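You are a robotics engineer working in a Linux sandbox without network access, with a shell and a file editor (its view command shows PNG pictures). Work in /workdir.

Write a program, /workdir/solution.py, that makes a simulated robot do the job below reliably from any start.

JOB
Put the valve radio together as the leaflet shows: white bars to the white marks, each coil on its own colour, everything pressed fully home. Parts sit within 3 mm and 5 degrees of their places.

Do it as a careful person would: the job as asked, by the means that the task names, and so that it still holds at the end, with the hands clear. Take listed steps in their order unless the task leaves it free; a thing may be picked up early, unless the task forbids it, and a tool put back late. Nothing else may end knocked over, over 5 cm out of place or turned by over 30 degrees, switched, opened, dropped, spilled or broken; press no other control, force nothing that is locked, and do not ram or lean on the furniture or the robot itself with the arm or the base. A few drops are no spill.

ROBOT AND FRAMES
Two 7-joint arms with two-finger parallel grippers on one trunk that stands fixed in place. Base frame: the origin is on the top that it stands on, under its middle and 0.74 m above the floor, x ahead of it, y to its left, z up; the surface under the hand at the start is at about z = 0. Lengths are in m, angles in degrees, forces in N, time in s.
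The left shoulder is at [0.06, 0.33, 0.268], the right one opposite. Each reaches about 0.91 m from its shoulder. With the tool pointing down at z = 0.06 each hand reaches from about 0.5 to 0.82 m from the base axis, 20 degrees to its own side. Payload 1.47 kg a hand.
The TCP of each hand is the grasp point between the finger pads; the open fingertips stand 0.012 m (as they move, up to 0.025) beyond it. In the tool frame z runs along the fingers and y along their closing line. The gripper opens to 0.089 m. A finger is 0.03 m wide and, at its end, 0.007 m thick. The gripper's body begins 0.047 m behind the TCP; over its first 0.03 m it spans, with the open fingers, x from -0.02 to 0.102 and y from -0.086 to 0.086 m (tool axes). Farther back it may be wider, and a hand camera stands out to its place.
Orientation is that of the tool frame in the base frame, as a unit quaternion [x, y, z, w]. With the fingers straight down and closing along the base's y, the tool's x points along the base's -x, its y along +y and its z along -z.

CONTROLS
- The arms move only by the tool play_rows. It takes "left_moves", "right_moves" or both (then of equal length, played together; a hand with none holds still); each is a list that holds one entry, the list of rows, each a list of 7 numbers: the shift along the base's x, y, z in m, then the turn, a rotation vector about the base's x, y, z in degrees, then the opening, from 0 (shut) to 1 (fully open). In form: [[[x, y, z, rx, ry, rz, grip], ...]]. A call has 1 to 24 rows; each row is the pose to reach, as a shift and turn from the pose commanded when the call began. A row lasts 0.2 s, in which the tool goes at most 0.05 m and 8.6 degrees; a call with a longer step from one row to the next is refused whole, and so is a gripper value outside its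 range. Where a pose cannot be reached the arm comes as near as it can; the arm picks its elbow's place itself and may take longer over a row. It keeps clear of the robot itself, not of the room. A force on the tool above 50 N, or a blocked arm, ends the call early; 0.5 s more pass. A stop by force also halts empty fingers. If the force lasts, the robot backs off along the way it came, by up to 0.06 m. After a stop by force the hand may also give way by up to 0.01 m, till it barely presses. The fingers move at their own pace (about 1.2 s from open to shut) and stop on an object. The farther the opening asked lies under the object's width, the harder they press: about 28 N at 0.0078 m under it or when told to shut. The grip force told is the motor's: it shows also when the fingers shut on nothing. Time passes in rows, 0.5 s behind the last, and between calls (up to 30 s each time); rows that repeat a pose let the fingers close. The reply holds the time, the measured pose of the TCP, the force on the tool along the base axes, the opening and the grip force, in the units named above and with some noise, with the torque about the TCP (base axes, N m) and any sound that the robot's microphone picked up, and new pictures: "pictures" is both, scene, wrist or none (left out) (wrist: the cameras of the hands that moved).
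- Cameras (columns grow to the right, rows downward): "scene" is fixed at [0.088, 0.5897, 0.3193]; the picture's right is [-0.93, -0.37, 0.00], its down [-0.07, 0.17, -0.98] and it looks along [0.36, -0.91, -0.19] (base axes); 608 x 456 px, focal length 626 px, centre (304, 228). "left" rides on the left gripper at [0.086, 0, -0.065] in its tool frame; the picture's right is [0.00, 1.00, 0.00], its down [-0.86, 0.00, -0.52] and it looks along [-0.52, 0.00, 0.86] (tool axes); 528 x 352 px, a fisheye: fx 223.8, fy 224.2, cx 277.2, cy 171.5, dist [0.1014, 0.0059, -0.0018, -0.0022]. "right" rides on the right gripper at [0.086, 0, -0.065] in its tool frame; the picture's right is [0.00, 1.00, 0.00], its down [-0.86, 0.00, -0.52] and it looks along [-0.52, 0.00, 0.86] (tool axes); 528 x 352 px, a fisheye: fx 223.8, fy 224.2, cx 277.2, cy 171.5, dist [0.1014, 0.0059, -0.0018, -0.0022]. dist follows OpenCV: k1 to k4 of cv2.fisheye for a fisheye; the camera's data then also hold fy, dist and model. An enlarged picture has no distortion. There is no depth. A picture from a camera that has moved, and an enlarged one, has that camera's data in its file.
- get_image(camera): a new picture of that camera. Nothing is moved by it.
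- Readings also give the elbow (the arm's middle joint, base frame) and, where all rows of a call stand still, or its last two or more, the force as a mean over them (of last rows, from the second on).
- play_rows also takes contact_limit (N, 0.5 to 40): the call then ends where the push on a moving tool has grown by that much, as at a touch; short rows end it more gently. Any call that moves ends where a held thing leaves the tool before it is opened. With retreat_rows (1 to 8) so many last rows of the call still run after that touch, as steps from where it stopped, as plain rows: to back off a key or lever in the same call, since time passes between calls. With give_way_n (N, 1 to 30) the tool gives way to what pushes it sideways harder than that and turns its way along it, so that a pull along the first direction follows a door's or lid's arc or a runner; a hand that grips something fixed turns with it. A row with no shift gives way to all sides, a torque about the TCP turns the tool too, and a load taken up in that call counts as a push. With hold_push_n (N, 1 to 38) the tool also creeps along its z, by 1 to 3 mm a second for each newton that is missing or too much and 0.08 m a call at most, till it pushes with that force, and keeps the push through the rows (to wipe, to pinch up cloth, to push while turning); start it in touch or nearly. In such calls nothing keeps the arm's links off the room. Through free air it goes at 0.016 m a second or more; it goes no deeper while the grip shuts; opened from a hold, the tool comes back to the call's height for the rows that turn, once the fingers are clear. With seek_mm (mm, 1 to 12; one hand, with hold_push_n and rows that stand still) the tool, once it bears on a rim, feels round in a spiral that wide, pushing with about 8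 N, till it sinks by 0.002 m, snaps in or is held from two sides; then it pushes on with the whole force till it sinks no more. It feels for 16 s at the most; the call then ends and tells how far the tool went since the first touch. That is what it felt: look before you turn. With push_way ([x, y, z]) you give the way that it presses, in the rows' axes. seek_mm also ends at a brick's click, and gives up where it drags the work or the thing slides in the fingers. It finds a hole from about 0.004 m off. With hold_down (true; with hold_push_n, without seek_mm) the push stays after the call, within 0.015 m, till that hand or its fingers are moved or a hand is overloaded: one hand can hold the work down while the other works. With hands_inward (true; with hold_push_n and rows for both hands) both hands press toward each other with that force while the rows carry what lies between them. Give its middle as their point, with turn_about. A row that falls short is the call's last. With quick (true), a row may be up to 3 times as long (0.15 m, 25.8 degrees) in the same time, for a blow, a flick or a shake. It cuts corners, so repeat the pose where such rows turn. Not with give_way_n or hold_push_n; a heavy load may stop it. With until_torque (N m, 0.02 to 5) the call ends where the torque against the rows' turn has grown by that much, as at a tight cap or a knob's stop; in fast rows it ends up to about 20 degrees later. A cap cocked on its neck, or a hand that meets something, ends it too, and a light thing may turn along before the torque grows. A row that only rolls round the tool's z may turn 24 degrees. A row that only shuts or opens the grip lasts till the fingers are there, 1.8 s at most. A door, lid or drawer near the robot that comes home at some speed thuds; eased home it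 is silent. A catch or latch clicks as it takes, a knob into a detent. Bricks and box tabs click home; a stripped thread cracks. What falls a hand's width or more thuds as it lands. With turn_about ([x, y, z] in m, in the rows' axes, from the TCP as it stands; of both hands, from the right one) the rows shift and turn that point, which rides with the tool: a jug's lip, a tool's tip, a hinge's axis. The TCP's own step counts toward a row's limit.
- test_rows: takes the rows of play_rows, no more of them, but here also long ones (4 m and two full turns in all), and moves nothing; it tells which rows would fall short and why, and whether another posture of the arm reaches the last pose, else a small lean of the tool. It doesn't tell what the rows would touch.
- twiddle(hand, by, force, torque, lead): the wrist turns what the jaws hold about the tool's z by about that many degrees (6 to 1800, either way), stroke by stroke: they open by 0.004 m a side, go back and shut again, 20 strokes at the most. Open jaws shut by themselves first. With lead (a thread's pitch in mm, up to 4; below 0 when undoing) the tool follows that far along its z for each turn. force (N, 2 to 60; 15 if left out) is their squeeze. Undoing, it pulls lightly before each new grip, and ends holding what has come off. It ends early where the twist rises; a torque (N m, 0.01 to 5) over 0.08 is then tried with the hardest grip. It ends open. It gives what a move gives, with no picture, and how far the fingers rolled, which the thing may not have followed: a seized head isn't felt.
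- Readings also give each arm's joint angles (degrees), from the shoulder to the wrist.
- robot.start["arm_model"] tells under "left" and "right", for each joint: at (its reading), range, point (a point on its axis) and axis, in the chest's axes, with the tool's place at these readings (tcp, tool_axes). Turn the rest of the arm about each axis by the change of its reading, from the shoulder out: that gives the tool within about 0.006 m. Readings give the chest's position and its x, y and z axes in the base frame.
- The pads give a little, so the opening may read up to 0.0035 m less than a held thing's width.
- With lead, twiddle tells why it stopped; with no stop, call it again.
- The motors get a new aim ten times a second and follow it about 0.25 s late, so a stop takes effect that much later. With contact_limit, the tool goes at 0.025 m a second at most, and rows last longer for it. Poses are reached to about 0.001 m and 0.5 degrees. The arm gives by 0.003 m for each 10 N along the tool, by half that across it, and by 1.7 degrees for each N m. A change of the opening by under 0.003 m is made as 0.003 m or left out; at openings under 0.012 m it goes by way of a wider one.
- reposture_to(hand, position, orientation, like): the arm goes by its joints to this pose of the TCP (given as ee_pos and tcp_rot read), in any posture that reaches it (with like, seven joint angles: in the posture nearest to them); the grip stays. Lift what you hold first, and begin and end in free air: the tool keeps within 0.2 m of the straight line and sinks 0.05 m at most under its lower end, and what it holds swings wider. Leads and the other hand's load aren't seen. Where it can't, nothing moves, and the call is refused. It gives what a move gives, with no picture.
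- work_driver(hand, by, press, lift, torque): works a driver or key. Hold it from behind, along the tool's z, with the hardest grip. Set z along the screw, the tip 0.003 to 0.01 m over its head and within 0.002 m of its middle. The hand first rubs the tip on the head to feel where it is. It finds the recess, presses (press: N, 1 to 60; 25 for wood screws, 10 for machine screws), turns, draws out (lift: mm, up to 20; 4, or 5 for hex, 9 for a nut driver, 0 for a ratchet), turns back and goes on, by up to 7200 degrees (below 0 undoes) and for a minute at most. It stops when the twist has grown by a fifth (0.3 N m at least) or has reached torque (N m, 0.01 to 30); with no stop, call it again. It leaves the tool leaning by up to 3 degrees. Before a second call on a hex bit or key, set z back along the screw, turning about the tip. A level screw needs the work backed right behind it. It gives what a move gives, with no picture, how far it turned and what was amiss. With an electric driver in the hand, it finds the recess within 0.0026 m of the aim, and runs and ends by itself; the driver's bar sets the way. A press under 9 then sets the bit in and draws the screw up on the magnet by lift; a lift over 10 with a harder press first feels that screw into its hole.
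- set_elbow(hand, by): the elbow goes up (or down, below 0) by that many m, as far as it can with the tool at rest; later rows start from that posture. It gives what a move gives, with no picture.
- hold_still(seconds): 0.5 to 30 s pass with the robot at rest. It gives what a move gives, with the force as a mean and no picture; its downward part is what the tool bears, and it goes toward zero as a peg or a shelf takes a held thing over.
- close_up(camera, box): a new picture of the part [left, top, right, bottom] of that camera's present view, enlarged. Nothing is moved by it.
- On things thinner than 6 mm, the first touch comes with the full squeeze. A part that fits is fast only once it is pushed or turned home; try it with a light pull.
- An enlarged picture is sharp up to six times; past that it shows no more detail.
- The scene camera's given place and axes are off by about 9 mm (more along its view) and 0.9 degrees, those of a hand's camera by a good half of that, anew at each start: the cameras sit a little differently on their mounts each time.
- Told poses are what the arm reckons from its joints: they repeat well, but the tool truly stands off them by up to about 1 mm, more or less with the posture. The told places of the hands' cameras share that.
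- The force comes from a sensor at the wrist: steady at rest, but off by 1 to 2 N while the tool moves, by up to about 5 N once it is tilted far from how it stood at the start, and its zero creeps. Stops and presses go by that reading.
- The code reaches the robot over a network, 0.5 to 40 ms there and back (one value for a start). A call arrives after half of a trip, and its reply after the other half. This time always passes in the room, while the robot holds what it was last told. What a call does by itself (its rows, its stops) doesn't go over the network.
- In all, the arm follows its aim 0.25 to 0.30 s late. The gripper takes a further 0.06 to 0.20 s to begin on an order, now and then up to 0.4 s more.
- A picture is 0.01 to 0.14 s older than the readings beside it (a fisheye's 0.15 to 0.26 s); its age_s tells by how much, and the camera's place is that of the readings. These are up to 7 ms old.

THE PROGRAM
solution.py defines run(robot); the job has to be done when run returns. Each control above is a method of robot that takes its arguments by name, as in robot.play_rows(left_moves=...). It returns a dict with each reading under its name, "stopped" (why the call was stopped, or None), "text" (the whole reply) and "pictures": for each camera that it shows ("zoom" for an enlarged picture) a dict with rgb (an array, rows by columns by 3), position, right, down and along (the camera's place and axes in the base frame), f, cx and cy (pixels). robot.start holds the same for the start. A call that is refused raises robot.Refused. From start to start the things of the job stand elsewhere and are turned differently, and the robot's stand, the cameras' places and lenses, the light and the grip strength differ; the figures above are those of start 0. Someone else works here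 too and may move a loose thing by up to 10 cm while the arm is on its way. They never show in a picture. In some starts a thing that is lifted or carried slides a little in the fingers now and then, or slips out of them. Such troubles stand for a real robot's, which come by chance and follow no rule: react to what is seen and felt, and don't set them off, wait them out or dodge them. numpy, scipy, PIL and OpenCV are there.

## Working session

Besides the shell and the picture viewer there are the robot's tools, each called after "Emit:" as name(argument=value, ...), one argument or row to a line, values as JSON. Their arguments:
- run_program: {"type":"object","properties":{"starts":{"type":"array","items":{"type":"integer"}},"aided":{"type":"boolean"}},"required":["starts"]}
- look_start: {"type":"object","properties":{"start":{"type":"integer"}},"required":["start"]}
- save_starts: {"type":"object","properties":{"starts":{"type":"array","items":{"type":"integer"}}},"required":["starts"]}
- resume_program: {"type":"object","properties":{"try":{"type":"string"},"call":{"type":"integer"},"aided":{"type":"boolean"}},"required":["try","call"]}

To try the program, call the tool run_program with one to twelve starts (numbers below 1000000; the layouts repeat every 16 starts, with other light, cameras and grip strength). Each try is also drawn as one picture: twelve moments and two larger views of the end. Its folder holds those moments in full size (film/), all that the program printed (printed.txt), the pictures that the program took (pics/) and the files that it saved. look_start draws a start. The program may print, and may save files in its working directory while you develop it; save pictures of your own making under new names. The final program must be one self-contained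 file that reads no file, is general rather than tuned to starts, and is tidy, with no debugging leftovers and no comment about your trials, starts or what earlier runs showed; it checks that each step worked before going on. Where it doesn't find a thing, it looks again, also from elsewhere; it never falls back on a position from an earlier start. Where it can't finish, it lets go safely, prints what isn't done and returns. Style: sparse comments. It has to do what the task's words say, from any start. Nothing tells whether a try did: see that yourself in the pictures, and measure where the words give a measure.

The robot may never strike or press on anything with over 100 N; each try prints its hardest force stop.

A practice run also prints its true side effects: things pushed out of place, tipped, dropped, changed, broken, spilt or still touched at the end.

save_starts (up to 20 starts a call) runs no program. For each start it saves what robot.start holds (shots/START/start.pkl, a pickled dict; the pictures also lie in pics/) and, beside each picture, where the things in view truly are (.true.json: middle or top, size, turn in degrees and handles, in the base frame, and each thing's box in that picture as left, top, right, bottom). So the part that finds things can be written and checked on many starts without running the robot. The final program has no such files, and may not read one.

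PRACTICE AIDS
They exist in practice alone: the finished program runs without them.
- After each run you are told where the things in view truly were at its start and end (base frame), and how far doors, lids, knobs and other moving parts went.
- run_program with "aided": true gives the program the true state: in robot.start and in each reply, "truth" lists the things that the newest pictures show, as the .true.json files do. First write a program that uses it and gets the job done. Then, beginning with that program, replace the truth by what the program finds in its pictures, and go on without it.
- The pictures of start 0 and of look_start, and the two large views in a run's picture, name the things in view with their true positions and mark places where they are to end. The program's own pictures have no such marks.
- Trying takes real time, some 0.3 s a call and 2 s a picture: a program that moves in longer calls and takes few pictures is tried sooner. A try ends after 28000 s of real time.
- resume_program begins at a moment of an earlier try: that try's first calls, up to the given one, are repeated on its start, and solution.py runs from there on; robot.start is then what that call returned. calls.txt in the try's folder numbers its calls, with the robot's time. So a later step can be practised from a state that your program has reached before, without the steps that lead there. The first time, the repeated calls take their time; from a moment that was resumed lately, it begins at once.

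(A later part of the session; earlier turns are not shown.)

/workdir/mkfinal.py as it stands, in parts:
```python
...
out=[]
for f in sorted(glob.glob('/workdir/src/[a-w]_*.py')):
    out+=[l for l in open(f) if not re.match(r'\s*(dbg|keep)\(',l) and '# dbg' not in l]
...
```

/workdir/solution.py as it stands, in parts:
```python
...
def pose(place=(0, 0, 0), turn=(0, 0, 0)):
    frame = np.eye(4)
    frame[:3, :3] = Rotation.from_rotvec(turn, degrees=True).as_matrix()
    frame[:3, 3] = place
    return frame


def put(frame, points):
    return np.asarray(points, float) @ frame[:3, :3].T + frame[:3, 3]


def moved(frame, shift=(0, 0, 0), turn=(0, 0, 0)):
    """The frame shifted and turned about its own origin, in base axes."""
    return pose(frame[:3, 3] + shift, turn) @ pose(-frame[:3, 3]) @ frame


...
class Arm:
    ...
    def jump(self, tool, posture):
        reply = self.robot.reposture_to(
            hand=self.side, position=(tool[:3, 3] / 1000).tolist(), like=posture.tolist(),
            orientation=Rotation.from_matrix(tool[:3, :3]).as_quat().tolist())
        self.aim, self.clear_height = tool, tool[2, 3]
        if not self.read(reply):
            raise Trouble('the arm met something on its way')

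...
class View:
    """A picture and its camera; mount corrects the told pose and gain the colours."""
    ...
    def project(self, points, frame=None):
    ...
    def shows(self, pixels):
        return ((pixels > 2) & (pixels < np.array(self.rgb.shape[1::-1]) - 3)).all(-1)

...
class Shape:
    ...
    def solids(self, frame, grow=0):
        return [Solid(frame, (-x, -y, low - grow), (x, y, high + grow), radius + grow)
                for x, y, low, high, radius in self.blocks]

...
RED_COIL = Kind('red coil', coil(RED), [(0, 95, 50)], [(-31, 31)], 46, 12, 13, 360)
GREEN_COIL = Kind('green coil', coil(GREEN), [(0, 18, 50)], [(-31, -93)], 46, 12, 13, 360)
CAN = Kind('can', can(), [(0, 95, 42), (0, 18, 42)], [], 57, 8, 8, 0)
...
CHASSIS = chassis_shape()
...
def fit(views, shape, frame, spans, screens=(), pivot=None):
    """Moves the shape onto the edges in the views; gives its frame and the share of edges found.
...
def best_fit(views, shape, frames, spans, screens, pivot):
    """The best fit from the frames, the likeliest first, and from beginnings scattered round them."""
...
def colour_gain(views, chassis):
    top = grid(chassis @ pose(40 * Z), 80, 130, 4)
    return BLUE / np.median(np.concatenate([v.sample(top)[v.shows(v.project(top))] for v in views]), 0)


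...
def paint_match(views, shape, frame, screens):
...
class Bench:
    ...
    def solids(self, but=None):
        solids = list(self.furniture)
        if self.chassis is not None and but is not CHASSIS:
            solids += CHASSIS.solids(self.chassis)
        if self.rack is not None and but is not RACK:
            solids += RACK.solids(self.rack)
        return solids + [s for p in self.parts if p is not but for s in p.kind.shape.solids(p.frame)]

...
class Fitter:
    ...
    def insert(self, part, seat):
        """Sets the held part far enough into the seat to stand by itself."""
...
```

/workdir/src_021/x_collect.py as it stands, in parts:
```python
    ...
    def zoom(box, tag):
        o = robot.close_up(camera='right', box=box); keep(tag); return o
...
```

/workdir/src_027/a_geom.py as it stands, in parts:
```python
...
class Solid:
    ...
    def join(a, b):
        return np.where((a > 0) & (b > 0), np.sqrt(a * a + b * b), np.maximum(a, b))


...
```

```bash
cd /workdir && cat runs/029_*/printed.txt | wc -c; cat runs/027_start115/pics/419_zoom.json; cat > dev/coils.py <<'EOF'
import glob,json,sys
sys.path.insert(0,'/workdir')
from PIL import Image
from solution import *
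def load(f):
    d=json.load(open(f[:-4]+'.json')); d['rgb']=np.array(Image.open(f).convert('RGB')); return d
tiles=[]
for d in sorted(glob.glob('/workdir/runs/027_*')+glob.glob('/workdir/runs/029_*')):
    s=int(d.split('start')[1]); L=s%16
    ch=pose((273,-215,0) if L in (3,11,14) else (323,-165,0) if L==4 else (323,-65,0))
    fs=sorted(glob.glob(d+'/pics/*zoom.png'),key=lambda f:int(f.split('/')[-1].split('_')[0]))
    left=[f for f in fs if json.load(open(f[:-4]+'.json'))['position'][1]*1000>ch[1,3]+350]
    v=[View(load(f),pose()) for f in left[:2]]
    pivot=moved(v[0].frame,put(ch,40*Z)-v[0].frame[:3,3])
    seen,q=best_fit(v,CHASSIS,[ch],(12,12,14,1,1,1.2),[],pivot)
    mount=inv(v[0].told)@ch@inv(seen)@v[0].frame
    gain=colour_gain(v,seen)
    out=[]
    views=[View(load(f),mount,gain) for f in left[7:15]]
    for kind in RED_COIL,GREEN_COIL:
        seat=ch@pose(kind.seats[0]); res=[]
        scr=[] if kind is RED_COIL else CAN.shape.solids(ch@pose(CAN.seats[0]))
        for w in views:
            if not w.shows(w.project(put(seat,(0,0,10 if kind is RED_COIL else 56)))): continue
            for z in 0,3,6:
                fr,qq=fit([w],kind.shape,moved(seat,z*Z),(0.5,0,5,0,0,0),scr)
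                res.append((qq*paint_match([w],kind.shape,fr,scr),fr[2,3]-seat[2,3]))
        out.append('%+.1f mm (q %.2f)'%max(res)[::-1])
    print(s,'looks in hand',len(left)-2,'| coil above home: red',out[0],'green',out[1],flush=True)
EOF
python dev/coils.py
```

```text
0
{"position": [0.2164, 0.185, 0.2607], "right": [1.0, 0.0019, 0.0005], "down": [0.0006, -0.488, 0.8729], "along": [0.0019, -0.8729, -0.488], "f": 866.3, "cx": 78.3, "cy": 166.2, "age_s": 0.161}112 looks in hand 14 | coil above home: red +1.0 mm (q 0.37) green +0.5 mm (q 0.43)
113 looks in hand 13 | coil above home: red +0.5 mm (q 0.49) green +0.2 mm (q 0.49)
114 looks in hand 14 | coil above home: red +0.6 mm (q 0.43) green +0.4 mm (q 0.44)
115 looks in hand 13 | coil above home: red +0.4 mm (q 0.42) green +0.2 mm (q 0.36)
116 looks in hand 13 | coil above home: red +0.4 mm (q 0.47) green +0.7 mm (q 0.42)
117 looks in hand 14 | coil above home: red +0.6 mm (q 0.50) green +0.5 mm (q 0.53)
118 looks in hand 13 | coil above home: red +1.0 mm (q 0.44) green +0.9 mm (q 0.47)
119 looks in hand 15 | coil above home: red +0.8 mm (q 0.39) green +0.6 mm (q 0.40)
121 looks in hand 14 | coil above home: red +0.1 mm (q 0.48) green +0.6 mm (q 0.44)
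124 looks in hand 13 | coil above home: red +0.6 mm (q 0.47) green +0.0 mm (q 0.50)
125 looks in hand 14 | coil above home: red +0.8 mm (q 0.45) green +0.5 mm (q 0.49)
127 looks in hand 13 | coil above home: red +0.6 mm (q 0.45) green +0.7 mm (q 0.43)
120 looks in hand 14 | coil above home: red +1.0 mm (q 0.37) green +0.7 mm (q 0.43)
122 looks in hand 14 | coil above home: red +0.1 mm (q 0.41) green +0.8 mm (q 0.41)
123 looks in hand 13 | coil above home: red +0.2 mm (q 0.44) green +0.1 mm (q 0.40)
126 looks in hand 13 | coil above home: red +0.6 mm (q 0.38) green +0.7 mm (q 0.38)
211 looks in hand 13 | coil above home: red +0.3 mm (q 0.44) green +0.0 mm (q 0.43)
308 looks in hand 13 | coil above home: red +0.5 mm (q 0.41) green +0.6 mm (q 0.44)
405 looks in hand 15 | coil above home: red +0.5 mm (q 0.39) green +0.7 mm (q 0.36)
502 looks in hand 13 | coil above home: red +0.7 mm (q 0.43) green +0.7 mm (q 0.44)
599 looks in hand 13 | coil above home: red +0.6 mm (q 0.42) green +0.5 mm (q 0.43)
696 looks in hand 13 | coil above home: red +0.6 mm (q 0.44) green +0.7 mm (q 0.45)
793 looks in hand 13 | coil above home: red +0.8 mm (q 0.41) green +0.5 mm (q 0.45)
890 looks in hand 13 | coil above home: red +0.5 mm (q 0.42) green +0.6 mm (q 0.43)
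```

```bash
cd /workdir && python - <<'EOF'
import glob
for d in sorted(glob.glob('runs/027_*')+glob.glob('runs/029_*')):
    c=[l.split()[3] for l in open(d+'/calls.txt')]
    pairs=[i for i in range(len(c)-1) if c[i]==c[i+1]=='close_up'][1:]
    singles=sum(x=='close_up' for x in c)-2*len(pairs)-2-8
    short=[(k,b-a,'retry' if 'test_rows' in c[a:b] else 'relook') for k,(a,b) in enumerate(zip(pairs,pairs[1:])) if 'close_up' not in c[a+2:b]]
    print(d[5:],'picks',len(pairs)-len(short),'extra looks at bench',singles-26,short)
EOF
cmp solution.py runs/029_start890/solution.py && echo "final file unchanged"; python -c "import solution"
```

```text
027_start112 picks 13 extra looks at bench 0 [(11, 22, 'retry')]
027_start113 picks 13 extra looks at bench 0 []
027_start114 picks 13 extra looks at bench 5 [(5, 4, 'relook')]
027_start115 picks 13 extra looks at bench 0 []
027_start116 picks 13 extra looks at bench 0 []
027_start117 picks 14 extra looks at bench 2 []
027_start118 picks 13 extra looks at bench 0 []
027_start119 picks 13 extra looks at bench 0 [(0, 4, 'relook'), (2, 4, 'relook')]
027_start121 picks 13 extra looks at bench 5 [(3, 19, 'retry')]
027_start124 picks 13 extra looks at bench 0 []
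027_start125 picks 13 extra looks at bench 0 [(3, 19, 'retry')]
027_start127 picks 13 extra looks at bench 0 []
029_start120 picks 13 extra looks at bench 0 [(11, 4, 'relook')]
029_start122 picks 13 extra looks at bench 0 [(7, 4, 'relook')]
029_start123 picks 13 extra looks at bench 3 []
029_start126 picks 13 extra looks at bench 0 []
029_start211 picks 13 extra looks at bench 9 []
029_start308 picks 13 extra looks at bench 0 []
029_start405 picks 14 extra looks at bench 2 [(8, 4, 'relook')]
029_start502 picks 13 extra looks at bench 0 []
029_start599 picks 13 extra looks at bench 5 []
029_start696 picks 13 extra looks at bench 0 []
029_start793 picks 13 extra looks at bench 0 []
029_start890 picks 13 extra looks at bench 0 []
final file unchanged
```

```bash
cd /workdir && python - <<'EOF'
import glob,re
m={'play_rows':'p','reposture_to':'J','hold_still':'h','close_up':'C','get_image':'G','test_rows':'t'}
for d in ['027_start114','027_start121','029_start123','029_start211','029_start599']:
    c=''.join(m[l.split()[3]] for l in open(f'runs/{d}/calls.txt'))
    seg=c.split('CC')[1:]
    for k,s in enumerate(seg[:-1]):
        if s.count('C')>2:
            print(d,k,'call',c.find(s)+s.find('C')+1,s[s.find('C')-4:])
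    if d.endswith('114'): print('normal',seg[1][seg[1].find('C')-4:])
EOF
```

```text
027_start114 7 call 371 pJthCphCpppJhCJhCJhCpJthCphCpphppJph
normal pJthCphCpphppJph
027_start121 8 call 433 pJthCphCpppJhCJhCJhCpJthCphCpphppJph
029_start123 2 call 153 tJthCphCpppJJhCpJJthCphCpphppJph
029_start211 0 call 42 JJthCphCpppJhCpJthCphCpphppJph
029_start211 1 call 108 pJthCphCpppJhCpJthCphCpphppJph
029_start211 2 call 177 pJthCphCpppJJhCpJJthCphCpphppJJph
029_start599 10 call 587 pJthCphCpppJhCJhCJhCpJthCphCpphppJph
```

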